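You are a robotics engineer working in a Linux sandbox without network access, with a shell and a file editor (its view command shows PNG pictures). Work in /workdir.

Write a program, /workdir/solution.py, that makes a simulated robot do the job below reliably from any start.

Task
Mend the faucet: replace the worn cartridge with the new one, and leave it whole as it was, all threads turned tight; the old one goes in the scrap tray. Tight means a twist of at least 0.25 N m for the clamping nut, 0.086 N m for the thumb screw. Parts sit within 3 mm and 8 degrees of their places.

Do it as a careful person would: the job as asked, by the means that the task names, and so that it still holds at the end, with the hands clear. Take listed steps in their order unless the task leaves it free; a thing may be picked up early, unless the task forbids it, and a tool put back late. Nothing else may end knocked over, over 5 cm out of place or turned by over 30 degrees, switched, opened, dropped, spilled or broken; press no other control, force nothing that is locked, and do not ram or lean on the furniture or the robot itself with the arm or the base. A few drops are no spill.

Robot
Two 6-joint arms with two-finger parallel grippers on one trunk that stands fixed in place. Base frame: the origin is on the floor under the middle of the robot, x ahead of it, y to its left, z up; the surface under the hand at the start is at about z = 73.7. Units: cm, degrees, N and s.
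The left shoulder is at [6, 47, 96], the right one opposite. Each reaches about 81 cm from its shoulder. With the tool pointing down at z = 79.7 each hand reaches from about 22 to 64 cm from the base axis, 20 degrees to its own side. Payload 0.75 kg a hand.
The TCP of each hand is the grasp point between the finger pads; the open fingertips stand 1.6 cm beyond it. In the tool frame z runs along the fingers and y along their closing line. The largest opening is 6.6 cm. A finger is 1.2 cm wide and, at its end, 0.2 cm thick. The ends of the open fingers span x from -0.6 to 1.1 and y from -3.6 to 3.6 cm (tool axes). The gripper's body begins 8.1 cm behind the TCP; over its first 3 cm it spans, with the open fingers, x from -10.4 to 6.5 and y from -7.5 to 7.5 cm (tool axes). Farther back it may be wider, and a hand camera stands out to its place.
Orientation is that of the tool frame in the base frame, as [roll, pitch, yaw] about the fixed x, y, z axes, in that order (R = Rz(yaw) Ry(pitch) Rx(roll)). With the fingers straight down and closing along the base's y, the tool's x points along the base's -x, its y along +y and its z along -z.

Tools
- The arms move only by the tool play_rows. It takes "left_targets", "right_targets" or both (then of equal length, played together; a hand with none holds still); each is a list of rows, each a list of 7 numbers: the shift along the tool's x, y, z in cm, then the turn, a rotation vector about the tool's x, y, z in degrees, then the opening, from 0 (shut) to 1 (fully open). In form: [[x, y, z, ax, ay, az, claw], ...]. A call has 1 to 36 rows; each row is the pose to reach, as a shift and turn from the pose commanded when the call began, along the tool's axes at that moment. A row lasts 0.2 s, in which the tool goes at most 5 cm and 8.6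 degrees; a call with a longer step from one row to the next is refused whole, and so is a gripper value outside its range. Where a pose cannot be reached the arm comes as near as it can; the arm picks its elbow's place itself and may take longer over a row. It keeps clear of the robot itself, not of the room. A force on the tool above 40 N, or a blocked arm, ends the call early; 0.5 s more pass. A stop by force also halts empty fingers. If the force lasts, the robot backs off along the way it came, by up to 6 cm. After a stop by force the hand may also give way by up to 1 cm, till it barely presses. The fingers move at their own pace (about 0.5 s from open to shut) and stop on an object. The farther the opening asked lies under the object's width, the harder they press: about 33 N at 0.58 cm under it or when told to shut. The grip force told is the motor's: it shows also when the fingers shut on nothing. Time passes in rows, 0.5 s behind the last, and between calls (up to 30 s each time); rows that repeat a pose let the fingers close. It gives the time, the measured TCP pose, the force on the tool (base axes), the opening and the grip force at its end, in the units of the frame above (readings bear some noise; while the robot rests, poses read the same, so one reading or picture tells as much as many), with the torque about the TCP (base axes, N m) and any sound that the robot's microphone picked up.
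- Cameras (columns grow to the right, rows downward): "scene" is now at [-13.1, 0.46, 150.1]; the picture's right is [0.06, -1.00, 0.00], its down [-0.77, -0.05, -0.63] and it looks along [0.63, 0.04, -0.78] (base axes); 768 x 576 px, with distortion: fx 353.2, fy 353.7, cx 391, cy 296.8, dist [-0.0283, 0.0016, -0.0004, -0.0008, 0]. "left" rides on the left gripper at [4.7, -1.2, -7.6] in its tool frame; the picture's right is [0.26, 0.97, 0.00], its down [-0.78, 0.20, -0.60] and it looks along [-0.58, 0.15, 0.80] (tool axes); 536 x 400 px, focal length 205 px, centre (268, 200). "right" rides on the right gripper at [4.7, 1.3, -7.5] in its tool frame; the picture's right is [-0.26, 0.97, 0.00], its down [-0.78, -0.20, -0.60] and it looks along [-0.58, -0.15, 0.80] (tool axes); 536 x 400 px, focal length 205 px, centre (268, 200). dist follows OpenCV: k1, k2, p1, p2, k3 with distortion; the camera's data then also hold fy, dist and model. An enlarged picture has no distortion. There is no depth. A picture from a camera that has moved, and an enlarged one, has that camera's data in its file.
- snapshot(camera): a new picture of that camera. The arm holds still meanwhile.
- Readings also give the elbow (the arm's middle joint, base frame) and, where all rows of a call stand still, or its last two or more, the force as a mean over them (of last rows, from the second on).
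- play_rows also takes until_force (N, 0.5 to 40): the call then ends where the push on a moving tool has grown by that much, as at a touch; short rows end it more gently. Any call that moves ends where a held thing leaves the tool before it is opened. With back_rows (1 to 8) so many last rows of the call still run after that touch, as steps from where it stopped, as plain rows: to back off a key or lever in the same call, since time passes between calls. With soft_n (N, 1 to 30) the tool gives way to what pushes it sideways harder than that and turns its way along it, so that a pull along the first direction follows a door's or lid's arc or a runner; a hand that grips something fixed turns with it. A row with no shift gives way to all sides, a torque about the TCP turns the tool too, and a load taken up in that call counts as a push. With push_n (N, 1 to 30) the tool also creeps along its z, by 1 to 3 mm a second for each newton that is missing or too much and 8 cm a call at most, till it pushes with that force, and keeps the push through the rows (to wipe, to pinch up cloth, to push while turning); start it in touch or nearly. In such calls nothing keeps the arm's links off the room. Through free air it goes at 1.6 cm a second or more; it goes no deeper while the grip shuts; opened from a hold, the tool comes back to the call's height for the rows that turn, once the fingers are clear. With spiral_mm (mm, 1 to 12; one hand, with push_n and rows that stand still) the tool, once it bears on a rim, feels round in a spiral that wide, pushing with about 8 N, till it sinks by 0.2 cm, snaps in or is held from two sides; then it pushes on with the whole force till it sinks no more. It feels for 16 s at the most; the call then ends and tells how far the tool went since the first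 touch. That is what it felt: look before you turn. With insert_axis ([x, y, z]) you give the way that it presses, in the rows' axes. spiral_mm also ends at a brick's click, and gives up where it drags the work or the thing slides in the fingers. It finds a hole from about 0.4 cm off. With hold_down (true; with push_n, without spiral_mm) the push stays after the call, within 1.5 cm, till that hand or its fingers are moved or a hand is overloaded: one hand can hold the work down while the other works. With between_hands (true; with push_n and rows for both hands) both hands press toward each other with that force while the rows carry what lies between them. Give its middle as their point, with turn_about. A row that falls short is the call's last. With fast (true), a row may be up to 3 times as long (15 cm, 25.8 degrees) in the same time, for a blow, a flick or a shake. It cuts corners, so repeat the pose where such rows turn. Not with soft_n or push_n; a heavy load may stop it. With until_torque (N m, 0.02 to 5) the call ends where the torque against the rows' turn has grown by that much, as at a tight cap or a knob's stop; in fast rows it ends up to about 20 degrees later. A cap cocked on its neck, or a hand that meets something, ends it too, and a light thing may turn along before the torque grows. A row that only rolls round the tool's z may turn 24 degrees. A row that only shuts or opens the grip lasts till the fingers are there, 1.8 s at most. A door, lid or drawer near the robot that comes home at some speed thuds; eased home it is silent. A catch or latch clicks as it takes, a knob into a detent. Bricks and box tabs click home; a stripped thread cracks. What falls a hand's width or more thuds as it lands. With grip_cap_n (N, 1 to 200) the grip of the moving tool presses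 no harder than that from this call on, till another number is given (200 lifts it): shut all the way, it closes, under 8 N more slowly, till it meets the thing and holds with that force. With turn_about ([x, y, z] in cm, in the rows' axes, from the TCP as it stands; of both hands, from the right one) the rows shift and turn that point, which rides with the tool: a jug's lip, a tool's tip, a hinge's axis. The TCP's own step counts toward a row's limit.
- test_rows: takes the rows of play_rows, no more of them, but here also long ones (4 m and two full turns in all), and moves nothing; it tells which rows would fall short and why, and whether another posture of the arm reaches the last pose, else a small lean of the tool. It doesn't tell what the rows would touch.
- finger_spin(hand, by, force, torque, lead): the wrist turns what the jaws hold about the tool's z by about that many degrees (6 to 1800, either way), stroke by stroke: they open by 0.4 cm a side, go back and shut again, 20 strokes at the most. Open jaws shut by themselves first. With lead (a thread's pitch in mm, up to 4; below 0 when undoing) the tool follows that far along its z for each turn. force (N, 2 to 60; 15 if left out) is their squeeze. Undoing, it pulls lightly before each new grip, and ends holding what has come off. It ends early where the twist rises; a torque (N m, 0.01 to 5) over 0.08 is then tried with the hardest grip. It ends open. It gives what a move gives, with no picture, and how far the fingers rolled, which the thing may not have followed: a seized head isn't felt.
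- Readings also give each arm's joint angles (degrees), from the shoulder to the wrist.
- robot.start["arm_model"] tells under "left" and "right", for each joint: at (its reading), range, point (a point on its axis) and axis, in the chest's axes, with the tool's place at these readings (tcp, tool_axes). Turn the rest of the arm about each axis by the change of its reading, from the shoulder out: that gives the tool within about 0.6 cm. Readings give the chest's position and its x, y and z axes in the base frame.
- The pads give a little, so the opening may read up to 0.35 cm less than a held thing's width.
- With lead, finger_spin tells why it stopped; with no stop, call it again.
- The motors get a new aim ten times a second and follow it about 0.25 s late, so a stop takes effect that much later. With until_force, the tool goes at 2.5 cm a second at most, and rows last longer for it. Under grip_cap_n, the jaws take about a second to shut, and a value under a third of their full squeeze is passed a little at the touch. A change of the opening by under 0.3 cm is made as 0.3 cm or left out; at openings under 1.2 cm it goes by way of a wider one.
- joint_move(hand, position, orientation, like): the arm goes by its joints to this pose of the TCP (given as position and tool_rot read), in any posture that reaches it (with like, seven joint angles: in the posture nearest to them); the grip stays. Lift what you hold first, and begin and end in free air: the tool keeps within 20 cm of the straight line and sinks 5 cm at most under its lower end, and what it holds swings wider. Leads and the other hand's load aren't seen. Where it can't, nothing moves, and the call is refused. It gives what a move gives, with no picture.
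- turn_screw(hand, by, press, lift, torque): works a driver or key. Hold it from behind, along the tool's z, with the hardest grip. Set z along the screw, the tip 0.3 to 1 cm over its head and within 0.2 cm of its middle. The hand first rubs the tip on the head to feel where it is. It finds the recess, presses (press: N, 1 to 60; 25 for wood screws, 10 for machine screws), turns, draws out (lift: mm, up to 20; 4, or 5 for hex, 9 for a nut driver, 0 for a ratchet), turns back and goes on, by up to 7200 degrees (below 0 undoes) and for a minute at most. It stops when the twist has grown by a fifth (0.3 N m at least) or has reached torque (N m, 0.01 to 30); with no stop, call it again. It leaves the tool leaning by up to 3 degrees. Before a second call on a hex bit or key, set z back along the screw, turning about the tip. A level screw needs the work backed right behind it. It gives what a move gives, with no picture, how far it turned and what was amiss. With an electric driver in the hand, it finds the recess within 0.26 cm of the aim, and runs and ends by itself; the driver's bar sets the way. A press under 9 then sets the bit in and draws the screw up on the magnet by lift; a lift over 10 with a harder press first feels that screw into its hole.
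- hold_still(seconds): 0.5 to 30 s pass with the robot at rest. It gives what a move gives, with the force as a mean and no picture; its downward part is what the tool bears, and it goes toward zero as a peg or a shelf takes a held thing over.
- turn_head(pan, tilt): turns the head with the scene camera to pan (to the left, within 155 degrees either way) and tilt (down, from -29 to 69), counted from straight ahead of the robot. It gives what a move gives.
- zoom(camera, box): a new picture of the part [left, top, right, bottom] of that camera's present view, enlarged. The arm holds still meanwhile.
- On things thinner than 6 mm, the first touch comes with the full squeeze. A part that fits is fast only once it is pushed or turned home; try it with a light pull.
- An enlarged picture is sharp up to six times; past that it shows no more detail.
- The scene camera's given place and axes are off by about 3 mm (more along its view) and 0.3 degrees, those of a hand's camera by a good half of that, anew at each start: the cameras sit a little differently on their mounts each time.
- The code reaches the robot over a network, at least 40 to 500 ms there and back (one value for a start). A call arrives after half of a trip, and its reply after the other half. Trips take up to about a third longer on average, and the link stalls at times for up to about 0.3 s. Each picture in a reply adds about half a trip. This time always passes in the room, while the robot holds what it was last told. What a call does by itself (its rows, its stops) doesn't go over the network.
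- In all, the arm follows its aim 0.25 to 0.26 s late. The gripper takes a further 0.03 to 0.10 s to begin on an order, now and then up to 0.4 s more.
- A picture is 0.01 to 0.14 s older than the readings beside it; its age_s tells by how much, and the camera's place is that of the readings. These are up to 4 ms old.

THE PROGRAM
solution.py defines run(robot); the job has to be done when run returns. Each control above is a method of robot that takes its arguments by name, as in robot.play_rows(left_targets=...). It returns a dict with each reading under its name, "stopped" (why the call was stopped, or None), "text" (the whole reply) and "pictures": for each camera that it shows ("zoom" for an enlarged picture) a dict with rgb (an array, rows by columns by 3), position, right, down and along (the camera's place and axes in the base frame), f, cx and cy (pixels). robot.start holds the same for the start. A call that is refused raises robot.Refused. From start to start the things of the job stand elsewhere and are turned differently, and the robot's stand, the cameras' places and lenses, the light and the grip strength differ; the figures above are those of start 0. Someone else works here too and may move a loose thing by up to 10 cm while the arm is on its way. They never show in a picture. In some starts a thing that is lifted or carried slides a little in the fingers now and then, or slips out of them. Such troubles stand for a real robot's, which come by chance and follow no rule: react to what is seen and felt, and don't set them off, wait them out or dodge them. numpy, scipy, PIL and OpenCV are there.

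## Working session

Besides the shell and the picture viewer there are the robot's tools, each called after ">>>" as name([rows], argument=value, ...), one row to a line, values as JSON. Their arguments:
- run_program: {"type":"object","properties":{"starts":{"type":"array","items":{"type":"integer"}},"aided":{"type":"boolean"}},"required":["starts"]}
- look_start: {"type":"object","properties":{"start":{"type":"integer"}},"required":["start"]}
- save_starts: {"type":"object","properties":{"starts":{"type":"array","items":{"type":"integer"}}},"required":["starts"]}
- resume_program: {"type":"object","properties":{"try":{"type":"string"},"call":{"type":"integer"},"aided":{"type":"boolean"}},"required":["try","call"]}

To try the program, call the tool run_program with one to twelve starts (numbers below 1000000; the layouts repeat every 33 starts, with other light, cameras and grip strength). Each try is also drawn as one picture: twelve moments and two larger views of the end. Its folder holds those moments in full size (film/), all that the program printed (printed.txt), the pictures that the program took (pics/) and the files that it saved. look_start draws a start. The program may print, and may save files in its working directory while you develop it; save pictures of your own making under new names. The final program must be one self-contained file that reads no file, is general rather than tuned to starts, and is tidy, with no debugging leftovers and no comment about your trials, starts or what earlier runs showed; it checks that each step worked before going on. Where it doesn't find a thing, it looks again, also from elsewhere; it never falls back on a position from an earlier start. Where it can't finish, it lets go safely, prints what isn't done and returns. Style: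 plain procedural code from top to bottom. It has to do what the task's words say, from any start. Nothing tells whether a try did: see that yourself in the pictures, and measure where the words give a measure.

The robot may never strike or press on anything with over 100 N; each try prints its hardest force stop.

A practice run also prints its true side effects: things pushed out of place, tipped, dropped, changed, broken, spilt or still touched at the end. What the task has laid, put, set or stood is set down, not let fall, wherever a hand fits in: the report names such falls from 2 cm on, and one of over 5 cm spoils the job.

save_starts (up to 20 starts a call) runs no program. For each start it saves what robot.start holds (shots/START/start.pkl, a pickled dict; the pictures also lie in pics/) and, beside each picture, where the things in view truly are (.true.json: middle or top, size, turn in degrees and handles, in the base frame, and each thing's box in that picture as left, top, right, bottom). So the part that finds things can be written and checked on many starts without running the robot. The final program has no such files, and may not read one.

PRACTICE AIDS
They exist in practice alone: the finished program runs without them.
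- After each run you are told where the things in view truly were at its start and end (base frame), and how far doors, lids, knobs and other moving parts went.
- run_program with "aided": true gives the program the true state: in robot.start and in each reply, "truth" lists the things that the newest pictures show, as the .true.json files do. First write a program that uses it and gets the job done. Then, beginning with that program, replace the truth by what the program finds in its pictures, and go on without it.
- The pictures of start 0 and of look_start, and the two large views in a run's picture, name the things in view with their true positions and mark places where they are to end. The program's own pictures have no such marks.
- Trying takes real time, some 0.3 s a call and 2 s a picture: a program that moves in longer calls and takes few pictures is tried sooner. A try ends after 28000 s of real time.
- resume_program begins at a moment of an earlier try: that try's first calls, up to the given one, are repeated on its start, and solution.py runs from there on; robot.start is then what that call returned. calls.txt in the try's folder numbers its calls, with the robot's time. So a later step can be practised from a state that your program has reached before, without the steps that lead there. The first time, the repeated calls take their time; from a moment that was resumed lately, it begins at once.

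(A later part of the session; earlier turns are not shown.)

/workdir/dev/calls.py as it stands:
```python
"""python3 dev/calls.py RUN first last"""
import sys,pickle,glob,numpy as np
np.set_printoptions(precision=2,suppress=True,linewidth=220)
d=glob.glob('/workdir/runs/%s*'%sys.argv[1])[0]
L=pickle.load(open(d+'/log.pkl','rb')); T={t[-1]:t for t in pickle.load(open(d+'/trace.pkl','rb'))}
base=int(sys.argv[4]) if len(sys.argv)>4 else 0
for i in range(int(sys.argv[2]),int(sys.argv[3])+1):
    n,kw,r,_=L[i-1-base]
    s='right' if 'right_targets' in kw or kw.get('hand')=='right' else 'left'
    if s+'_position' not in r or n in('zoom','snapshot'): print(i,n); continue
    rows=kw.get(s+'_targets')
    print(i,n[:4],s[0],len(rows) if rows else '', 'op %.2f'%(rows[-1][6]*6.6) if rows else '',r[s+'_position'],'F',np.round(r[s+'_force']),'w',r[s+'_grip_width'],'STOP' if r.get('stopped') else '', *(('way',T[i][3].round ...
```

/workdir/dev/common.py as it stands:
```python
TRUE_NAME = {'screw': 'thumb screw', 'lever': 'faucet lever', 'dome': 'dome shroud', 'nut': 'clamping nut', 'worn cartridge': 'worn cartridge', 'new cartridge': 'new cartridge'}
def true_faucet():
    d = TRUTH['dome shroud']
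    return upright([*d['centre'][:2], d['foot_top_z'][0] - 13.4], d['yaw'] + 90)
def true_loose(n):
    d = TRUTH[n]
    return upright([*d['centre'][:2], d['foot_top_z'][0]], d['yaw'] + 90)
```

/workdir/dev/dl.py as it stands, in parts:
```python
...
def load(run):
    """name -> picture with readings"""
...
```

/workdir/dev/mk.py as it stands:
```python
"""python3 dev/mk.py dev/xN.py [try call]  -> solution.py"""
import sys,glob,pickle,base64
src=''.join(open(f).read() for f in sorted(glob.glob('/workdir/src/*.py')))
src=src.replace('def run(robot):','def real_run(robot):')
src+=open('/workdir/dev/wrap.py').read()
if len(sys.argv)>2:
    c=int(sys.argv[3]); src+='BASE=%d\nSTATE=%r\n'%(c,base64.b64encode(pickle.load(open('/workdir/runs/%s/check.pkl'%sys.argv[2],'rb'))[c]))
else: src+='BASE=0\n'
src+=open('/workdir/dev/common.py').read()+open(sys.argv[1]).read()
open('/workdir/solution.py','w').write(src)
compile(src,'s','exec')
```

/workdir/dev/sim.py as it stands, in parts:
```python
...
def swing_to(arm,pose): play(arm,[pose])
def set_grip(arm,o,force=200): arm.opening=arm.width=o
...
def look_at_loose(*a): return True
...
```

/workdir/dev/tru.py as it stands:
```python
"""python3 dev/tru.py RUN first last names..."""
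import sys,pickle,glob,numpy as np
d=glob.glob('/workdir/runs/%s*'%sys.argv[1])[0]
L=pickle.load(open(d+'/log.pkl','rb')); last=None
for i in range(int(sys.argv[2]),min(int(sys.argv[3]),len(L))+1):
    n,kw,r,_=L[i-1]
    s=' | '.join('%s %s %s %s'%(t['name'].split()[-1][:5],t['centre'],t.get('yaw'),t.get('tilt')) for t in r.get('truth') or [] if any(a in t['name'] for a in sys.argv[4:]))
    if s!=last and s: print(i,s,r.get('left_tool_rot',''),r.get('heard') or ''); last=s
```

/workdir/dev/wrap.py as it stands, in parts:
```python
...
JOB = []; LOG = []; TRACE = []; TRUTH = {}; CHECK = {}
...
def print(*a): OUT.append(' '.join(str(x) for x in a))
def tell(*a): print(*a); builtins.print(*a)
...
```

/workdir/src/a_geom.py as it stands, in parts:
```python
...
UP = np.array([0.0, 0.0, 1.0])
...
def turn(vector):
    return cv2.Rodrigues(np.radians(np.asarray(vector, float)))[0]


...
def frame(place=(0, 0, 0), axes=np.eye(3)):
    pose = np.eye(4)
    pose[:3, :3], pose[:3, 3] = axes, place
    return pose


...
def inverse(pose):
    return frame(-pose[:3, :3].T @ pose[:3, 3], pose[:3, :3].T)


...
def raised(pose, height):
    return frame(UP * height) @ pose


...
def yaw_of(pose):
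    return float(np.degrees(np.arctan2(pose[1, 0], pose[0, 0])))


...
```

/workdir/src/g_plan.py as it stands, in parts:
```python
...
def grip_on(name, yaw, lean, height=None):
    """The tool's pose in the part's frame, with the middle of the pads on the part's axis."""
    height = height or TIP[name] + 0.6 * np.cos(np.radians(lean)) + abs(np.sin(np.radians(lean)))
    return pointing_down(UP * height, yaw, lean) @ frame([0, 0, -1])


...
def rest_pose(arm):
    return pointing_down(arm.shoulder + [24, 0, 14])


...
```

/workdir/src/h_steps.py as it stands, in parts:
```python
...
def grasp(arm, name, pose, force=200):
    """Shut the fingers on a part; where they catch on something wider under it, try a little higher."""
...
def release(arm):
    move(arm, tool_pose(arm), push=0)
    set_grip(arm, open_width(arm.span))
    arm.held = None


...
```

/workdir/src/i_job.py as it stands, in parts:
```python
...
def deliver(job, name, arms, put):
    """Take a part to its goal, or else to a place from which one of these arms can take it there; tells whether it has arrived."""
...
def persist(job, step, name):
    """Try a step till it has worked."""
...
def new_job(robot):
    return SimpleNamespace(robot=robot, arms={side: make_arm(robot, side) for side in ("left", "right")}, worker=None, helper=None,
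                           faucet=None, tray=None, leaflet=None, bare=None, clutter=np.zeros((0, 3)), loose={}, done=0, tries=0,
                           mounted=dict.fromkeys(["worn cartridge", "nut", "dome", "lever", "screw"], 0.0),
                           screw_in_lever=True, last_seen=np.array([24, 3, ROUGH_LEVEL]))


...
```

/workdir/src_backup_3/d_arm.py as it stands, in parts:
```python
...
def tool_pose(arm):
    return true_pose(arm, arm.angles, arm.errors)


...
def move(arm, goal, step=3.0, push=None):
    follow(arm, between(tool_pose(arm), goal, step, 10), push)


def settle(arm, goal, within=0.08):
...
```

```bash
cd /workdir && ls runs/039_start24/pics runs/040_start26/pics | tr '\n' ' '; python3 - <<'EOF'
import cv2,glob,numpy as np
f=sorted(glob.glob('/workdir/runs/039_start24/pics/*zoom*.png'))[-1]; g=sorted(glob.glob('/workdir/runs/040_start26/pics/*zoom*.png'))[-1]
ims=[cv2.convertScaleAbs(cv2.imread(x),alpha=1.6) for x in (f,g)]
print(ims[0].shape)
cv2.imwrite('/workdir/tmp/a.png',np.hstack([cv2.resize(i,(700,523)) for i in ims]))
EOF
```

```text
runs/039_start24/pics: 000_left.json 000_left.png 000_right.json 000_right.png 000_scene.json 000_scene.png 005_scene.json 005_scene.png 006_zoom.json 006_zoom.png 007_zoom.json 007_zoom.png 010_scene.json 010_scene.png 011_zoom.json 011_zoom.png 013_scene.json 013_scene.png 014_zoom.json 014_zoom.png 015_zoom.json 015_zoom.png 018_left.json 018_left.png 020_left.json 020_left.png 023_left.json 023_left.png 026_left.json 026_left.png 084_left.json 084_left.png 093_zoom.json 093_zoom.png  runs/040_start26/pics: 000_left.json 000_left.png 000_right.json 000_right.png 000_scene.json 000_scene.png 004_scene.json 004_scene.png 005_zoom.json 005_zoom.png 006_zoom.json 006_zoom.png 009_scene.json 009_scene.png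 010_zoom.json 010_zoom.png 012_scene.json 012_scene.png 013_zoom.json 013_zoom.png 014_zoom.json 014_zoom.png 017_left.json 017_left.png 019_left.json 019_left.png 022_left.json 022_left.png 025_left.json 025_left.png 077_left.json 077_left.png 085_zoom.json 085_zoom.png 094_zoom.json 094_zoom.png 100_zoom.json 100_zoom.png 106_zoom.json 106_zoom.png 113_left.json 113_left.png 123_left.json 123_left.png 135_left.json 135_left.png 143_zoom.json 143_zoom.png (400, 536, 3)
```

View /workdir/tmp/a.png

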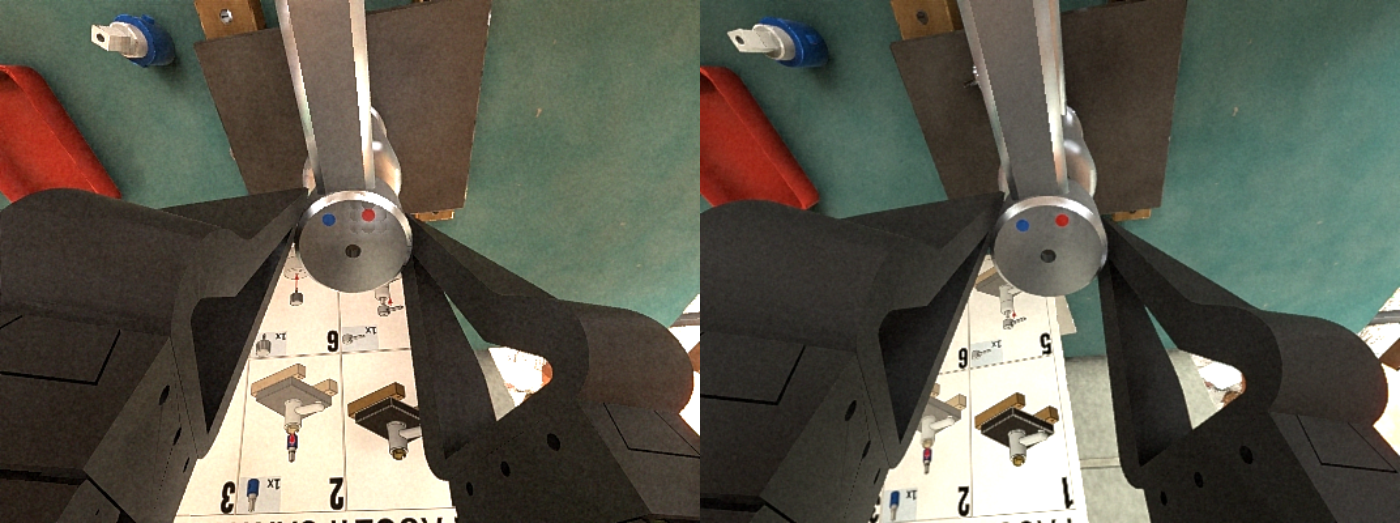

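```bash
cd /workdir && python3 dev/tru.py 040_start26 88 99 "thumb screw" "faucet lever" | cut -c1-110; grep -n -A3 "caught 3" runs/040_start26/dev.txt | cut -c1-170; python3 dev/calls.py 040_start26 96 99 | cut -c1-100
```

```text
88 lever [34.6, 23.0, 94.0] -83.0 3 | screw [37.6, 23.3, 94.9] 48.0 4 [178.0, 2.8, 161.0] 
89 lever [34.6, 23.0, 94.0] -83.0 2 | screw [37.5, 23.3, 95.0] 42.0 4 [178.0, 3.0, 160.8] 
90 lever [34.6, 23.0, 94.1] -83.0 2 | screw [37.6, 23.3, 95.1] 42.0 4 [178.0, 3.0, 160.7] 
91 lever [34.5, 23.0, 93.8] -83.0 4 | screw [37.4, 23.3, 95.3] 42.0 4 [178.0, 3.0, 161.0] 
92 lever [34.5, 23.0, 93.6] -83.0 4 | screw [37.4, 23.3, 95.3] 42.0 3 [178.5, -1.9, 54.8] 
93 lever [34.5, 23.0, 93.6] -83.0 4 | screw [37.4, 23.4, 95.3] 41.0 4  
94 lever [34.5, 23.0, 93.6] -83.0 4 | screw [37.4, 23.3, 95.3] 42.0 2 [178.8, -1.9, 54.8] 
95 lever [34.5, 23.0, 93.6] -83.0 4 | screw [37.4, 23.3, 95.3] 41.0 3 [178.5, -1.9, 54.8] 
96 lever [34.5, 23.0, 93.7] -83.0 0 | screw [37.5, 23.2, 95.3] 42.0 1 [178.6, -1.9, 54.8] 
97 lever [34.5, 23.0, 93.8] -83.0 3 | screw [38.3, 23.5, 95.2] 50.0 47 [178.5, 2.0, 163.0] 
98 lever [34.5, 23.0, 93.6] -83.0 0 | screw [38.2, 23.5, 95.2] 49.0 45 [178.5, 1.9, 163.0] 
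99 lever [34.5, 23.0, 93.4] -83.0 3 | screw [38.0, 23.6, 95.2] 47.0 42 [178.4, 2.0, 163.0] 
50:caught 3 0.4/3(-2,-1,4)/4
51-== checkpoint 90 <lambda> lever
52-strokes screw 0 -133 47
53-   sight 0.59 [-0.07  0.    0.05 -0.13 -0.39  0.03] [-0.05  0.    0.04 -0.09 -0.28  0.02]
96 play l 2 op 0.00 [37.61, 22.99, 96.23] F [ 1. -3.  2.] w 1.77 
97 play l 13 op 0.00 [37.33, 22.96, 97.01] F [-1. -0. -1.] w 0.0 STOP
98 join l   [37.25, 22.9, 97.03] F [ 0. -0. -2.] w 0.0 
99 play l 2 op 6.60 [37.32, 23.01, 97.02] F [-0.  0. -1.] w 6.6 
```

```bash
cd /workdir && python3 - <<'EOF'
import pickle,numpy as np
L=pickle.load(open('/workdir/runs/040_start26/log.pkl','rb'))
for i in (94,95,96): print(i+1,L[i][0],L[i][2]['stopped'],L[i][2]['left_position'],L[i][2]['t'],L[i][2].get('heard'))
print(np.array(L[96][1]['left_targets']).round(2)[[0,1,4,8,12]])
EOF
grep -A8 "caught 3" runs/040_start26/dev.txt | cut -c1-170 | tail -5
```

```text
95 play_rows None [37.79, 23.0, 96.46] 142.2 None
96 play_rows None [37.61, 22.99, 96.23] 143.4 None
97 play_rows stopped in row 8 (left hand): the held thing left the tool; the commanded pose is now the measured one [37.33, 22.96, 97.01] 146.3 None
[[ 2.5000e-01  3.3000e-01 -1.6200e+00 -1.8700e+00 -3.3000e-01 -1.5630e+01
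   0.0000e+00]
 [ 2.5000e-01  3.3000e-01 -1.6200e+00 -1.8200e+00 -5.7000e-01 -3.0610e+01
   0.0000e+00]
 [ 2.5000e-01  3.3000e-01 -1.6200e+00 -1.5600e+00 -1.3000e+00 -7.5560e+01
   0.0000e+00]
 [ 2.5000e-01  3.3000e-01 -1.6200e+00 -8.3000e-01 -2.2700e+00 -1.3550e+02
   0.0000e+00]
 [ 2.5000e-01  3.3000e-01 -1.6200e+00 -1.2000e-01  2.9600e+00  1.7951e+02
   0.0000e+00]]
[96] grasp screw t 143.4 [37.64 23.37 96.34] z [-0.25  0.13] yaw -126.1 F [1.02, -0.87, 5.35] T [-0.04, -0.04, 0.07] w 1.77 32.9
   [97] play_rows stopped in row 8 (left hand): the held thing left the tool; the commanded pose is now the  []
Trying again: the screw slipped out of the fingers
[98] MISHAP the screw slipped out of the fingers
== checkpoint 98 <lambda> lever
```

```bash
cd /workdir && cat > dev/x17.py <<'EOF'
def main(robot):
    job = new_job(robot); JOB[:] = [job]
    for arm in job.arms.values(): swing_to(arm, rest_pose(arm))
    s0 = np.array(TRUTH['thumb screw']['centre']); l0 = TRUTH['faucet lever']['centre'][2]
    persist(job, survey, 'new cartridge')
    arm = job.worker; rng = np.random.default_rng(int(s0[0] * 100))
    def st():
        s, l = (TRUTH[n] for n in ('thumb screw', 'faucet lever'))
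        return '%.1f/%d(%d,%d,%d)/%d' % (l['centre'][2] - l0, l['tilt'], *np.round((np.array(s['centre']) - s0) * 10), s['tilt'])
    for k in range(3):
        persist(job, remove, 'lever')
        look_at_loose(job, arm, 'lever', 30)
        place = raised(job.loose['lever'], 2.41); a = rng.integers(0, 360)
        tool = place @ grip_on('screw', yaw_of(inverse(place) @ tool_pose(arm)) + 180, 0)
        set_grip(arm, 3.5); move(arm, tool, 1.0); settle(arm, tool, 0.12); grasp(arm, 'screw', place)
        move(arm, frame(0.45 * turn([0, 0, a])[0] + UP * 0.15) @ tool, 0.2, push=0); release(arm)
        move(arm, raised(tool, 4), 1.0)
        while not deliver(job, 'lever', [arm], put_on): pass
        tell(k, len(LOG), a, st())
        persist(job, install, 'lever'); persist(job, tighten, 'screw')
        tell('  ->', len(LOG), st())
EOF
python3 dev/mk.py dev/x17.py
```

```text
(no output)
```

>>> run_program(starts=[32,24,26,27,29], aided=true)

```text
start 32: the program ran to its end; ended at 860 s after 494 calls; force stops 0; side effects: none; picture: runs/042_start32/film.png
truly, at the start (base frame, cm): new cartridge middle [44.0, -3.5, 77.2], turned -154.0 degrees; faucet lever middle [37.8, 13.2, 92.6], turned -96.0 degrees; dome shroud middle [41.1, 12.9, 89.0], turned -96.0 degrees; thumb screw middle [41.1, 12.9, 93.6], turned -96.0 degrees; scrap top [31.5, -15.3, 74.3], turned -82.0 degrees; scrap tray middle [31.5, -15.3, 75.3], turned -82.0 degrees; drilled block middle [28.1, 34.3, 75.0], turned -96.0 degrees; leaflet middle [63.3, -10.5, 87.1], turned -94.0 degrees
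truly, at the end (base frame, cm): new cartridge middle [44.0, -3.5, 77.2], turned -154.0 degrees; faucet lever middle [37.8, 13.3, 92.6], turned -98.0 degrees; dome shroud middle [41.1, 12.9, 89.0], turned -96.0 degrees; thumb screw middle [41.1, 12.9, 93.6], turned 52.0 degrees; scrap top [31.5, -15.3, 74.3], turned -82.0 degrees; drilled block middle [28.1, 34.3, 75.0], turned -96.0 degrees; leaflet middle [63.3, -10.5, 87.1], turned -94.0 degrees; scrap tray middle [31.5, -15.3, 75.3], turned -82.0 degrees; dehumidifier switch middle [42.5, -48.5, 73.1], turned to -0.0 degrees (shut 0.0, open 50.0)
truly, parts that move: dehumidifier switch turns from 0 (shut) to 50 (open) degrees: -0 at the start, -0 to -0 on the way, -0 at the end
0 112 103 0.0/0(0,0,2)/0
  -> 170 0.0/0(0,0,0)/0
1 260 285 0.0/0(0,0,2)/0
  -> 322 0.0/0(0,0,0)/0
2 424 284 0.0/0(0,0,2)/0
  -> 494 0.0/0(0,0,0)/0
calls 494 pictures 50 real 782 s

start 24: the program ran to its end; ended at 584 s after 319 calls; force stops 0; side effects: none; picture: runs/042_start24/film.png
truly, at the start (base frame, cm): new cartridge middle [34.2, -6.4, 77.8], turned 149.0 degrees; faucet lever middle [37.1, 9.8, 93.2], turned -82.0 degrees; dome shroud middle [40.4, 10.2, 89.6], turned -82.0 degrees; thumb screw middle [40.4, 10.2, 94.2], turned -82.0 degrees; scrap top [42.9, -21.7, 74.9], turned 8.0 degrees; drilled block middle [22.8, 28.0, 75.6], turned -82.0 degrees; scrap tray middle [42.9, -21.7, 75.9], turned 8.0 degrees
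truly, at the end (base frame, cm): new cartridge middle [34.2, -6.4, 77.8], turned 149.0 degrees; faucet lever middle [37.1, 9.7, 93.7], turned -82.0 degrees; dome shroud middle [40.4, 10.2, 89.6], turned -82.0 degrees; thumb screw middle [39.9, 10.4, 94.9], turned 133.0 degrees; scrap top [42.9, -21.7, 74.9], turned 8.0 degrees; leaflet middle [64.2, -0.4, 87.7], turned -84.0 degrees; drilled block middle [22.8, 28.0, 75.6], turned -82.0 degrees; scrap tray middle [42.9, -21.7, 75.9], turned 8.0 degrees
0 111 168 0.2/5(-4,2,7)/5
[140] MISHAP the lever didn't sit right
[168] MISHAP the screw slipped out of the fingers
[182] MISHAP the screw slipped out of the fingers
[195] MISHAP the fingers didn't get hold of the screw
[211] MISHAP something holds the hand up
[223] MISHAP something holds the hand up
[235] MISHAP something holds the hand up
[247] MISHAP something holds the hand up
[259] MISHAP something holds the hand up
[271] MISHAP something holds the hand up
[283] MISHAP something holds the hand up
[295] MISHAP something holds the hand up
[307] MISHAP something holds the hand up
[319] MISHAP something holds the hand up
Traceback (most recent call last):
  File "solution.py", line 1681, in run
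    try: main(Logged(robot))
         ~~~~^^^^^^^^^^^^^^^
  File "solution.py", line 1714, in main
    persist(job, install, 'lever'); persist(job, tighten, 'screw')
    ~~~~~~~^^^^^^^^^^^^^^^^^^^^^^^
  File "solution.py", line 1592, in persist
    raise Stuck("too many tries failed")
<run_path>.Stuck: too many tries failed

calls 319 pictures 82 real 917 s

start 26: the program ran to its end; ended at 753 s after 468 calls; force stops 0; side effects: none; picture: runs/042_start26/film.png
truly, at the start (base frame, cm): new cartridge middle [31.4, 3.0, 78.1], turned 100.0 degrees; faucet lever middle [34.5, 23.0, 93.6], turned -83.0 degrees; dome shroud middle [37.8, 23.4, 90.0], turned -83.0 degrees; thumb screw middle [37.8, 23.4, 94.5], turned -83.0 degrees; scrap top [39.6, -8.6, 75.2], turned 7.0 degrees; drilled block middle [20.5, 41.5, 75.9], turned -83.0 degrees
truly, at the end (base frame, cm): new cartridge middle [31.4, 3.0, 78.1], turned 100.0 degrees; faucet lever middle [34.4, 23.0, 93.6], turned -83.0 degrees; dome shroud middle [37.8, 23.4, 90.0], turned -83.0 degrees; thumb screw middle [37.8, 23.4, 94.5], turned 14.0 degrees; scrap top [39.6, -8.6, 75.2], turned 7.0 degrees; drilled block middle [20.5, 41.5, 75.9], turned -83.0 degrees; leaflet middle [66.0, 5.1, 88.1], turned -75.0 degrees; scrap tray middle [39.6, -8.6, 76.2], turned 7.0 degrees; dehumidifier switch middle [52.5, -36.3, 74.0], turned to -0.0 degrees (shut 0.0, open 50.0)
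truly, parts that move: dehumidifier switch turns from 0 (shut) to 50 (open) degrees: -0 at the start, -0 to -0 on the way, -0 at the end
0 108 162 -0.1/2(0,0,3)/0
  -> 163 0.0/0(0,0,0)/0
1 258 181 -0.1/1(0,0,3)/0
  -> 319 0.0/0(0,0,0)/0
2 412 183 -0.2/3(0,0,3)/0
  -> 468 0.0/0(0,0,0)/0
calls 468 pictures 50 real 719 s

start 27: the program ran to its end; ended at 912 s after 489 calls; force stops 0; side effects: none; picture: runs/042_start27/film.png
truly, at the start (base frame, cm): new cartridge middle [43.1, -11.7, 76.5], turned 33.0 degrees; faucet lever middle [37.3, 10.3, 92.0], turned -56.0 degrees; dome shroud middle [40.1, 12.2, 88.4], turned -56.0 degrees; thumb screw middle [40.1, 12.2, 92.9], turned -56.0 degrees; scrap top [53.5, -7.5, 73.6], turned 137.0 degrees; drilled block middle [16.4, 20.3, 74.3], turned -56.0 degrees
truly, at the end (base frame, cm): new cartridge middle [43.1, -11.7, 76.5], turned 33.0 degrees; faucet lever middle [37.2, 10.4, 92.0], turned -57.0 degrees; dome shroud middle [40.1, 12.2, 88.4], turned -56.0 degrees; thumb screw middle [40.1, 12.2, 92.9], turned 96.0 degrees; scrap top [53.5, -7.5, 73.6], turned 137.0 degrees; scrap tray middle [53.5, -7.5, 74.6], turned 137.0 degrees; drilled block middle [16.4, 20.3, 74.3], turned -56.0 degrees; leaflet middle [72.9, 4.9, 86.5], turned -54.0 degrees
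0 120 156 -0.1/0(0,0,3)/0
  -> 176 0.0/0(0,0,0)/0
1 270 68 -0.1/2(0,0,3)/0
  -> 332 0.0/0(0,0,0)/0
2 430 275 -0.1/1(0,0,3)/0
  -> 489 0.0/0(0,0,0)/0
calls 489 pictures 50 real 847 s

start 29: the program ran to its end; ended at 864 s after 498 calls; force stops 0; side effects: none; picture: runs/042_start29/film.png
truly, at the start (base frame, cm): new cartridge middle [43.4, -1.6, 77.6], turned -123.0 degrees; faucet lever middle [40.9, 15.1, 93.1], turned -80.0 degrees; dome shroud middle [44.1, 15.6, 89.5], turned -80.0 degrees; thumb screw middle [44.1, 15.6, 94.1], turned -80.0 degrees; scrap top [47.5, -16.2, 74.7], turned 10.0 degrees; drilled block middle [26.0, 32.9, 75.4], turned -80.0 degrees; scrap tray middle [47.5, -16.2, 75.7], turned 10.0 degrees
truly, at the end (base frame, cm): new cartridge middle [43.4, -1.6, 77.6], turned -123.0 degrees; faucet lever middle [40.8, 15.1, 93.1], turned -80.0 degrees; dome shroud middle [44.1, 15.6, 89.5], turned -80.0 degrees; thumb screw middle [44.1, 15.6, 94.1], turned 30.0 degrees; scrap top [47.5, -16.2, 74.7], turned 10.0 degrees; drilled block middle [26.0, 32.9, 75.4], turned -80.0 degrees; leaflet middle [72.8, 3.0, 87.6], turned -76.0 degrees; scrap tray middle [47.5, -16.2, 75.7], turned 10.0 degrees
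0 119 208 -0.1/2(0,0,2)/0
  -> 181 0.0/0(0,0,0)/0
1 280 265 -0.1/1(0,0,2)/0
  -> 339 0.0/0(0,0,0)/0
2 434 85 -0.1/2(0,0,2)/0
  -> 498 0.0/0(0,0,0)/0
calls 498 pictures 50 real 805 s
```

```bash
cd /workdir && wc -l src/*.py && cat src/i_job.py
```

```text
  118 src/a_geom.py
   58 src/b_shapes.py
  162 src/c_fit.py
  167 src/d_arm.py
  103 src/e_look.py
  243 src/f_find.py
  248 src/g_plan.py
  323 src/h_steps.py
  208 src/i_job.py
 1630 total


# ---------------------------------------------------------------- the steps of the job; each tells whether it is done

def survey(job, name):
    """Find the faucet, the leaflet, the bare table, the scrap tray and the spare part."""
    job.faucet, job.loose = None, {}
    for view in look_around(job, np.array([38, 9, ROUGH_LEVEL])):
        job.faucet = find_faucet(job, view)
        if job.faucet is not None:
            job.worker, job.helper = sorted(job.arms.values(), key=lambda arm: length((arm.shoulder - job.faucet[:3, 3])[:2]))
            job.leaflet = find_leaflet(job, view)
            job.bare, job.clutter = map_table(job, view)
            locate_tray(job)
            locate(job, name)
            job.clutter = map_table(job, view)[1]
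            return True
    raise Stuck("the faucet isn't to be found")


def holder(job, name):
    return next((arm for arm in job.arms.values() if arm.held == name), None)


def clear_round(job, name):
    """Move the other loose parts that lie close to this one away from it."""
    for other, pose in list(job.loose.items()):
        plan = other != name and length((pose - job.loose[name])[:2, 3]) < 10 and plan_grip(job, job.arms.values(), other, pose)
        if plan:
            pick_up(job, plan[0], other, plan[1])
            lay_down(job, plan[0], pose[:3, 3])


def find_missing(job, name):
    if holder(job, name) is None and name not in job.mounted and name not in job.loose:
        locate(job, name)


def stand_up(job, arm):
    """Set a part that had fallen over down on its foot, or else in such a way that the next grip can."""
    name = arm.held

    def is_handy(spot):
        plan = plan_grip(job, job.arms.values(), name, spot)
        return plan and tilt_of(plan[1]) > 118

    lay_down(job, arm, arm.shoulder * [1, 0.6, 1] + [40, 0, 0], is_handy)
    forget(job, name)


def fetch(job, name, arms, goals):
    """Get a part into a hand, if possible so that one of these arms can take it on to a goal; gives the arm that has it."""
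    find_missing(job, name)
    if name in job.mounted:
        take_off(job, job.worker, name)
    elif name in job.loose:
        fallen = tilt_of(job.loose[name]) > 30 and name not in ("screw", "worn cartridge")
        plan = not fallen and plan_grip(job, arms, name, job.loose[name], goals) or plan_grip(job, job.arms.values(), name, job.loose[name])
        if not plan:
            clear_round(job, name)
            forget(job, name)
            raise Mishap(f"the {name} lies out of reach")
        pick_up(job, plan[0], name, plan[1])
        if fallen:
            stand_up(job, plan[0])
            raise Mishap(f"the {name} had fallen over")
    return holder(job, name)


def deliver(job, name, arms, put):
    """Take a part to its goal, or else to a place from which one of these arms can take it there; tells whether it has arrived."""
    goals = goals_of(job, name)
    arm = fetch(job, name, arms, goals)
    goal = easiest(job, arm, name, inverse(arm.hold), goals, obstacles(job))[1]
    if goal is None or not any(arm is other for other in arms):
        lay_down(job, arm, [28, 0, 0], lambda spot: plan_grip(job, arms, name, spot, goals))
        return False
    put(job, arm, goal)
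    return True


def remove(job, name):
    """Take a part off the faucet and lay it aside."""
    find_missing(job, name)
    if name not in job.loose or job.loose[name][2, 3] > job.faucet[2, 3] + 5:
        lay_down(job, fetch(job, name, [job.worker], None), (job.faucet[:3, 3] + job.worker.shoulder + [40, 0, 0]) / 2)
    return True


def is_in_tray(job, name):
    return name in job.loose and within_tray(job, apply(job.loose[name], UP * 2.5), 1)


def scrap(job, name):
    """Set a part down in the scrap tray; one that has fallen into it is left only if the fingers can't get at it."""
    find_missing(job, name)
    return job.tries > 5 and is_in_tray(job, name) or deliver(job, name, list(job.arms.values()), set_down)


def check_scrap(job, name):
    """Look whether a part is still in the scrap tray, and put it back if it isn't."""
    if job.tries == 0:
        forget(job, name)
    locate_tray(job)
    find_missing(job, name)
    return is_in_tray(job, name) or scrap(job, name)


def check_seat(job, name, allowed):
    """Have the head look whether a part sits in its place, at most this high over it."""
    park(job, job.worker)
    error = seat_error(job, name)
    if error is None:
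        unmount(job, name)
        job.last_seen = job.faucet[:3, 3]
        raise Mishap(f"the {name} isn't on the faucet")
    if error[0] < allowed and (name != "lever" or abs(error[1]) < 6):
        return True
    mount(job, name, error[0])
    return False


def install(job, name):
    if name not in job.mounted and not deliver(job, name, [job.worker], put_on):
        return False
    if not check_seat(job, name, SEATED[name]):
        take_off(job, job.worker, name)
        raise Mishap(f"the {name} didn't sit right")
    return True


def tighten(job, name):
    if name not in job.mounted and not install(job, name):
        return False
    if not screw_in(job, job.worker, name):
        take_off(job, job.worker, name)
        raise Mishap(f"the {name} didn't get tight")
    return name == "screw" or check_seat(job, name, 0.33)


STEPS = [(survey, "new cartridge"), (remove, "lever"), (remove, "dome"), (remove, "nut"), (scrap, "worn cartridge"),
         (install, "new cartridge"), (tighten, "nut"), (install, "dome"), (install, "lever"), (tighten, "screw"),
         (check_scrap, "worn cartridge")]


def take_stock(job):
    """After a mishap: note what has left the fingers, let go of what is still on the faucet, and look for what wasn't there."""
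    for arm in job.arms.values():
        missed, arm.sought = arm.sought, None
        if has_lost(arm):
            arm.held, job.last_seen = None, tool_pose(arm)[:3, 3]
            set_grip(arm, FULL_WIDTH)
        elif arm.held in job.mounted:
            release(arm)
        elif missed in job.mounted:
            check_seat(job, missed, SEATED.get(missed, 0.5))


def persist(job, step, name):
    """Try a step till it has worked."""
    for job.tries in range(14):
        try:
            checkpoint(job, step.__name__ + " " + name)  # dev
            take_stock(job)
            if step(job, name):
                return
        except (Mishap, job.robot.Refused) as mishap:
            print(f"Trying again: {mishap}")
            tell("[%d] MISHAP %s" % (len(LOG) + BASE, mishap))  # dev
    raise Stuck("too many tries failed")


def withdraw(job):
    """Set down whatever a hand still holds, and take both arms out of the way."""
    for arm in 2 * list(job.arms.values()):
        try:
            take_stock(job)
            if arm.held:
                lay_down(job, arm, tool_pose(arm)[:3, 3])
            park(job, arm)
        except (Mishap, Stuck, job.robot.Refused) as trouble:
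            print(f"The {arm.side} arm isn't out of the way yet: {trouble}")


def new_job(robot):
    return SimpleNamespace(robot=robot, arms={side: make_arm(robot, side) for side in ("left", "right")}, worker=None, helper=None,
                           faucet=None, tray=None, leaflet=None, bare=None, clutter=np.zeros((0, 3)), loose={}, done=0, tries=0,
                           mounted=dict.fromkeys(["worn cartridge", "nut", "dome", "lever", "screw"], 0.0),
                           screw_in_lever=True, last_seen=np.array([24, 3, ROUGH_LEVEL]))


def run(robot):
    job = new_job(robot)
    if BASE: job = restore(robot)  # dev
    JOB[:] = [job]  # dev
    try:
        for arm in job.arms.values():
            if BASE: break  # dev
            swing_to(arm, rest_pose(arm))
        for step, name in STEPS[job.done:]:
            persist(job, step, name)
            job.done += 1
        print("The faucet is mended, and the worn cartridge is in the scrap tray.")
    except (Stuck, robot.Refused) as trouble:
        print(f"Giving up: {trouble}")
        tell("STUCK", trouble)  # dev
        print("Not done:", ", ".join(f"{step.__name__} the {name}" for step, name in STEPS[max(job.done, 1):]))
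    withdraw(job)
```

```bash
cd /workdir && cat src/h_steps.py
```

```text
def locate_tray(job):
    near = job.faucet[:3, 3] - [0, 20, 0] if job.tray is None else job.tray[:3, 3]
    for view in look_around(job, near):
        tray = find_tray(job, view)
        if tray is not None:
            job.tray = tray
            return
    raise Stuck("the scrap tray isn't to be found")


def forget(job, name):
    if name in job.loose:
        job.last_seen = job.loose.pop(name)[:3, 3]


def locate(job, name):
    """Find a part that is in no known place: back on the faucet if it fell there, or else lying about."""
    if fell_on_faucet(job):
        park(job, job.worker)
        error = seat_error(job, name)
        if error and error[0] < CAUGHT[name]:
            mount(job, name, error[0])
            return
    for view in look_around(job, job.last_seen):
        pose = find_part(job, view, name)
        if pose is not None:
            job.loose[name] = levelled(pose, TIP[name] + 1)
            print("located", name, pose[:3, 3], "tilt", tilt_of(pose)); tr(TRUE_NAME[name])  # dev
            return
    raise Stuck(f"the {name} isn't to be found")


# ---------------------------------------------------------------- handling the parts

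ENTRY = {"new cartridge": 1.96, "nut": 2.1, "dome": 2.8, "lever": 1.95, "screw": 1.2}  # over its seat, a part meets a narrow fit
CAUGHT = {"worn cartridge": 1.3, "new cartridge": 1.3, "nut": 0.75, "dome": 0.8, "lever": 0.7, "screw": 0.6}  # under this height it has entered that fit
SEATED = {"new cartridge": 0.55, "nut": 0.8, "dome": 0.35, "lever": 0.38, "screw": 0.6}  # and under this it is in place
PUSHES = {"new cartridge": (0, 3, 6, 9, 12, 16), "dome": (0, 4, 8, 12, 16, 20), "lever": (0, 2, 4)}
STANDS_UP = {"worn cartridge": 20, "new cartridge": 20, "nut": 40, "dome": 30, "lever": 40, "screw": 0}  # let go at less tilt, it stands
PITCH = {"nut": 0.15, "screw": 0.07}
THREAD_TURNS = 3.3
TIGHT = {"nut": 0.25, "screw": 0.086}  # N m
FEELING_LEAN = 15  # when the hand leans more, the joints' friction blurs the twist that it feels, and the slipping grip has to set it


def mount(job, name, height):
    job.mounted[name] = height
    if name == "lever" and job.screw_in_lever:
        job.mounted["screw"] = max(height, THREAD_TURNS * PITCH["screw"])


def unmount(job, name):
    if name in ("lever", "screw"):
        job.screw_in_lever = name == "lever" and "screw" in job.mounted
    for part in list(job.mounted)[list(job.mounted).index(name):]:
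        del job.mounted[part]


def height_over(arm, pose):
    return (tool_pose(arm) @ arm.hold - pose)[2, 3]


def grasp(arm, name, pose, force=200):
    """Shut the fingers on a part; where they catch on something wider under it, try a little higher."""
    start, arm.sought = tool_pose(arm), name
    width = width_in(name, inverse(pose) @ start)
    for height in (0, 0.25, 0.5):
        if height:
            settle(arm, raised(start, height), 0.1)
        set_grip(arm, 0, force)
        show(arm, "grasp " + name)  # dev
        excess = arm.width - width + 0.1
        if abs(excess) < (0.4 if tilt_of(pose) < 30 else 0.65):
            arm.held, arm.hold, arm.span, arm.sought = name, inverse(tool_pose(arm)) @ pose, width, None
            return
        set_grip(arm, max(open_width(width), min(arm.width + 0.6, FULL_WIDTH)))
        if excess < 0:
            break
    raise Mishap(f"the fingers didn't get hold of the {name}")


def release(arm):
    move(arm, tool_pose(arm), push=0)
    set_grip(arm, open_width(arm.span))
    arm.held = None


def light_step(arm):
    """How far past a touch the hand may be sent down for it to bear on with some 6 N."""
    return float(np.clip(6 * np.radians(leverage(arm, arm.angles) ** 2 / STIFFNESS).sum(), 0.25, 0.7))


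def work_down(arm, target, twist, push=0):
    """Let the held part down by one step toward the target, twisting it to and fro; gives how far it sank."""
    before = height_over(arm, target)
    goal = raised(target, before - light_step(arm))
    path = between(tool_pose(arm), goal @ inverse(arm.hold), 0.3, 5)
    if twist:
        path += [goal @ upright(0, twist * a) @ inverse(arm.hold) for a in (0.6, 1, 0.4, -0.4, -1, -0.4, 0.4, 0.7, 0, -0.5, 0)]
    follow(arm, path, push)
    print("      down", twist, push, (tool_pose(arm) @ arm.hold - target)[:3, 3], arm.robot.last[arm.side + "_force"], TRUTH.get(TRUE_NAME[arm.held], {}).get("centre"))  # dev
    return before - height_over(arm, target)


def lower(arm, target, floor, twist=0):
    """Let the held part down till it bears on something or is only floor cm over the target."""
    while height_over(arm, target) > floor:
        if work_down(arm, target, 0) < 0.3 * light_step(arm) and (not twist or work_down(arm, target, twist) < 0.12):
            break


def reach_mounted(job, arm, name, grip):
    place = place_on_faucet(job, name)
    above = raised(place @ grip, max(faucet_top(job) + 1.2 - place[2, 3] - TIP[name], 2))
    take_turn(job, arm)
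    set_grip(arm, FULL_WIDTH)
    travel(job, arm, above)
    sight(job, arm)
    set_grip(arm, open_width(WIDTH[name] + (1.2 if name == "screw" else 0)))
    settle(arm, above, 0.2)
    arm.sought = name
    move(arm, place @ grip, 1.0)
    settle(arm, place @ grip, 0.12)


def swivel(arm, place, name, lean, last, push=None):
    """Swing the hand round a part's axis to this yaw."""
    middle = heading_to(arm, place[:3, 3]) - yaw_of(place)
    first = middle + wrap(yaw_of(inverse(place) @ tool_pose(arm)) + 180 - middle)
    count = int(abs(last - first) / (8 if lean else 20 if push is None else 15)) + 1
    follow(arm, [place @ grip_on(name, yaw, lean) for yaw in np.linspace(first, last, count + 1)[1:]], push)


def comes_free(arm, pull):
    """Try the held part with a pull."""
    before = tool_pose(arm)
    move(arm, raised(before, 0.7), 0.3, push=-pull)
    show(arm, "pulled %d %.2f" % (pull, (tool_pose(arm) - before)[2, 3])); tr(TRUE_NAME[arm.held])  # dev
    return (tool_pose(arm) - before)[2, 3] > 0.3


def unscrew(job, arm, name):
    """Undo a thread stroke by stroke; ends with the part in the fingers."""
    lean, low, high = plan_strokes(job, arm, name)
    print("strokes", name, lean, low, high)  # dev
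    reach_mounted(job, arm, name, grip_on(name, low, lean))
    turns = job.mounted[name] / PITCH[name]
    while True:
        grasp(arm, name, place_on_faucet(job, name))
        turns += (high - low) / 360
        job.mounted[name] = max(job.mounted[name], min(turns, THREAD_TURNS) * PITCH[name])
        place = place_on_faucet(job, name)
        swivel(arm, place, name, lean, high, 0)
        show(arm, "turned %.2f" % turns); tr(TRUE_NAME[name])  # dev
        if turns > THREAD_TURNS:
            return
        release(arm)
        swivel(arm, place, name, lean, low)
        settle(arm, place @ grip_on(name, low, lean), 0.15)


def take_off(job, arm, name):
    """Free a part and draw it straight up off the faucet; the screw is undone and left to ride in the lever."""
    if name == "lever" and job.mounted.get("screw", np.inf) < 1:
        unscrew(job, arm, "screw")
        release(arm)
        move(arm, raised(tool_pose(arm), 2), 1.0)
    place = place_on_faucet(job, name)
    if name in PITCH and job.mounted[name] < THREAD_TURNS * PITCH[name] + 0.2:
        unscrew(job, arm, name)
    else:
        plan = name == "worn cartridge" and plan_grip(job, [arm], name, place, goals_of(job, name)) or plan_grip(job, [arm], name, place)
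        if not plan:
            raise Stuck(f"the {name} is out of reach")
        reach_mounted(job, arm, name, plan[1])
        grasp(arm, name, place)
    if not any(comes_free(arm, pull) for pull in range(1, 7 if name in ("nut", "lever", "screw") else 27, 5)):
        job.mounted[name] = 0.0
        raise Mishap(f"the {name} doesn't come off")
    unmount(job, name)
    place = upright(place[:3, 3], yaw_of(tool_pose(arm) @ arm.hold))
    for pull in (0, 0, 0, 5, 10, 15):
        if height_over(arm, place) < 1.5:
            move(arm, raised(place, height_over(arm, place) + 1.2) @ inverse(arm.hold), 0.4, push=-pull)
    move(arm, raised(place, faucet_top(job) + 1.2 - place[2, 3]) @ inverse(arm.hold), 0.6, push=0)
    check_hold(job, arm)
    tr(TRUE_NAME[name])  # dev


def set_down(job, arm, target):
    name = arm.held
    travel(job, arm, raised(target, 3.5) @ inverse(arm.hold))
    check_hold(job, arm)
    if within_tray(job, target[:3, 3], 0) and not tray_is_there(job, hand_view(arm)):
        locate_tray(job)
        if not within_tray(job, target[:3, 3], 3):
            raise Mishap("the scrap tray has been moved")
    move(arm, raised(target, 0.9) @ inverse(arm.hold), 0.8)
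    lower(arm, target, -2)
    pose = tool_pose(arm) @ arm.hold
    print("set down", name, pose[:3, 3], "over", height_over(arm, target), "tilt", tilt_of(pose)); tr(TRUE_NAME[name])  # dev
    if abs(height_over(arm, target)) > 1.3:
        job.bare &= np.linalg.norm(GRID[..., :2] - target[:2, 3], axis=2) > 4
        raise Mishap(f"the {name} finds no footing there")
    release(arm)
    job.loose[name] = pose if tilt_of(target) > 45 else upright([*pose[:2, 3], points_of(SHAPE[name], pose)[:, 2].min()], yaw_of(pose))
    move(arm, raised(tool_pose(arm), 4), 1.0)


def lay_down(job, arm, toward, suits=lambda spot: True):
    """Set the held part down on bare table, as near to upright as the grip allows, and if possible in a pose that suits."""
    for tilt in (*range(0, STANDS_UP[arm.held], 9), 90, 110, 180):
        spots = free_spots(job, arm, toward, tilt)
        for first in spots:
            set_down(job, arm, first if suits(first) else next(filter(suits, islice(spots, 90)), first))
            return
    raise Stuck(f"there is no room for the {arm.held}")


def pick_up(job, arm, name, grip):
    expected = job.loose[name]
    take_turn(job, arm)
    set_grip(arm, FULL_WIDTH)
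    travel(job, arm, raised(expected @ grip, 5.5))
    for height, span in ((4, 70), (0, 30)):
        if not look_at_loose(job, arm, name, span):
            forget(job, name)
            raise Mishap(f"the {name} is no longer where it was")
        if length((job.loose[name] - expected)[:2, 3]) > 2.5 or length(turn_of(inverse(expected) @ job.loose[name])) > 25:
            raise Mishap(f"the {name} lies otherwise than it seemed")
        if height:
            set_grip(arm, open_width(width_in(name, grip)))
            settle(arm, raised(job.loose[name] @ grip, height), 0.25)
            move(arm, raised(job.loose[name] @ grip, 0.5), 1.0)
    settle(arm, job.loose[name] @ grip, 0.12)
    grasp(arm, name, job.loose[name])
    del job.loose[name]
    move(arm, raised(tool_pose(arm), 3), 0.8, push=0)
    check_hold(job, arm)
    tr(TRUE_NAME[name])  # dev


def insert(job, arm, target):
    """Bring the held part down onto the faucet till it has entered its fit, feeling round in a spiral if need be."""
    name = arm.held
    travel(job, arm, raised(target, faucet_top(job) + 1.0 - target[2, 3]) @ inverse(arm.hold))
    check_hold(job, arm)
    settle(arm, raised(target, faucet_top(job) + 0.6 - target[2, 3]) @ inverse(arm.hold), 0.15)
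    for attempt in range(12):
        aside = frame(0.13 * np.sqrt(max(attempt - 1, 0)) * turn([0, 0, 137.5 * attempt])[0]) @ target
        settle(arm, raised(aside, ENTRY[name] + 0.45) @ inverse(arm.hold))
        lower(arm, aside, 0.15, 10 if name in ROUND else 6)
        print("   insert", name, attempt, "%.2f" % height_over(arm, target)); tr(TRUE_NAME[name])  # dev
        if height_over(arm, target) < CAUGHT[name]:
            return
        move(arm, raised(aside, ENTRY[name] + 0.45) @ inverse(arm.hold), 0.5, push=0)
        check_hold(job, arm)
    raise Mishap(f"the {name} doesn't go in")


def put_on(job, arm, target):
    """Fit the held part and press it home; the dome is home when it has snapped on."""
    name, arm.snapped = arm.held, False
    insert(job, arm, target)
    for push in PUSHES.get(name, ()):
        work_down(arm, target, 5, push)
        if height_over(arm, target) < (-0.6 if name == "dome" else 0.1) or arm.snapped and push:
            break
    release(arm)
    mount(job, name, THREAD_TURNS * PITCH.get(name, 0))
    tr(TRUE_NAME[name])  # dev
    move(arm, raised(tool_pose(arm), 3), 1.0)


def twist_of(arm):
    """The torque that the wrist's last joint puts on the held part about the vertical, clockwise."""
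    axis = tool_pose(arm)[:3, 2]
    readings = [arm.torque] + [note(arm, arm.robot.hold_still(seconds=0.5))[arm.side + "_torque"] for _ in range(2)]
    return float(np.mean(readings, axis=0) @ axis / axis[2])


def pull_tight(job, arm, name, lean, first, last):
    """One stroke in small steps, with a grip that slips at about twice the twist asked for; tells whether that twist was felt."""
    place, (step, force) = seat_of(job, name), {"nut": (2.5, 27), "screw": (5, 32)}[name]
    swivel(arm, place, name, lean, first - step)
    idle, twist = twist_of(arm), 0
    grasp(arm, name, place, force)
    for yaw in np.arange(first - step, last + step, -step)[:12]:
        swivel(arm, place, name, lean, yaw - step, 0)
        twist = max(twist, twist_of(arm) - idle)
        show(arm, "tight idle %.3f twist %.3f lag %s" % (idle, twist, TRACE[-1][4] - TRACE[-1][5])); tr(TRUE_NAME[name])  # dev
        if twist > 1.8 * TIGHT[name] and lean < FEELING_LEAN:
            break
    release(arm)
    return twist > 1.3 * TIGHT[name]


def screw_in(job, arm, name):
    """Run a thread down with a light grip that slips once it is home, then pull it tight; tells whether it got tight."""
    lean, low, high = plan_strokes(job, arm, name)
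    print("strokes", name, lean, low, high)  # dev
    reach_mounted(job, arm, name, grip_on(name, high, lean))
    angle_left, pulls = 360 * job.mounted[name] / PITCH[name] + (0 if lean < FEELING_LEAN else 60), 0
    while pulls < 8:
        place = place_on_faucet(job, name)
        if angle_left > 0:
            stroke = min(angle_left, high - low)
            grasp(arm, name, place, 12 if pulls < 2 else 22)
            swivel(arm, place, name, lean, high - stroke, 3)
            show(arm, "in %.0f lag %s" % (angle_left, (TRACE[-1][4] - TRACE[-1][5]))); tr(TRUE_NAME[name])  # dev
            angle_left -= stroke
            job.mounted[name] = angle_left / 360 * PITCH[name]
            release(arm)
        elif pull_tight(job, arm, name, lean, high, low) or (lean >= FEELING_LEAN and pulls):
            break
        else:
            angle_left, pulls = 90, pulls + 1
        swivel(arm, place, name, lean, high)
        settle(arm, place @ grip_on(name, high, lean), 0.15)
    move(arm, raised(tool_pose(arm), 2), 1.0)
    return pulls < 8
```

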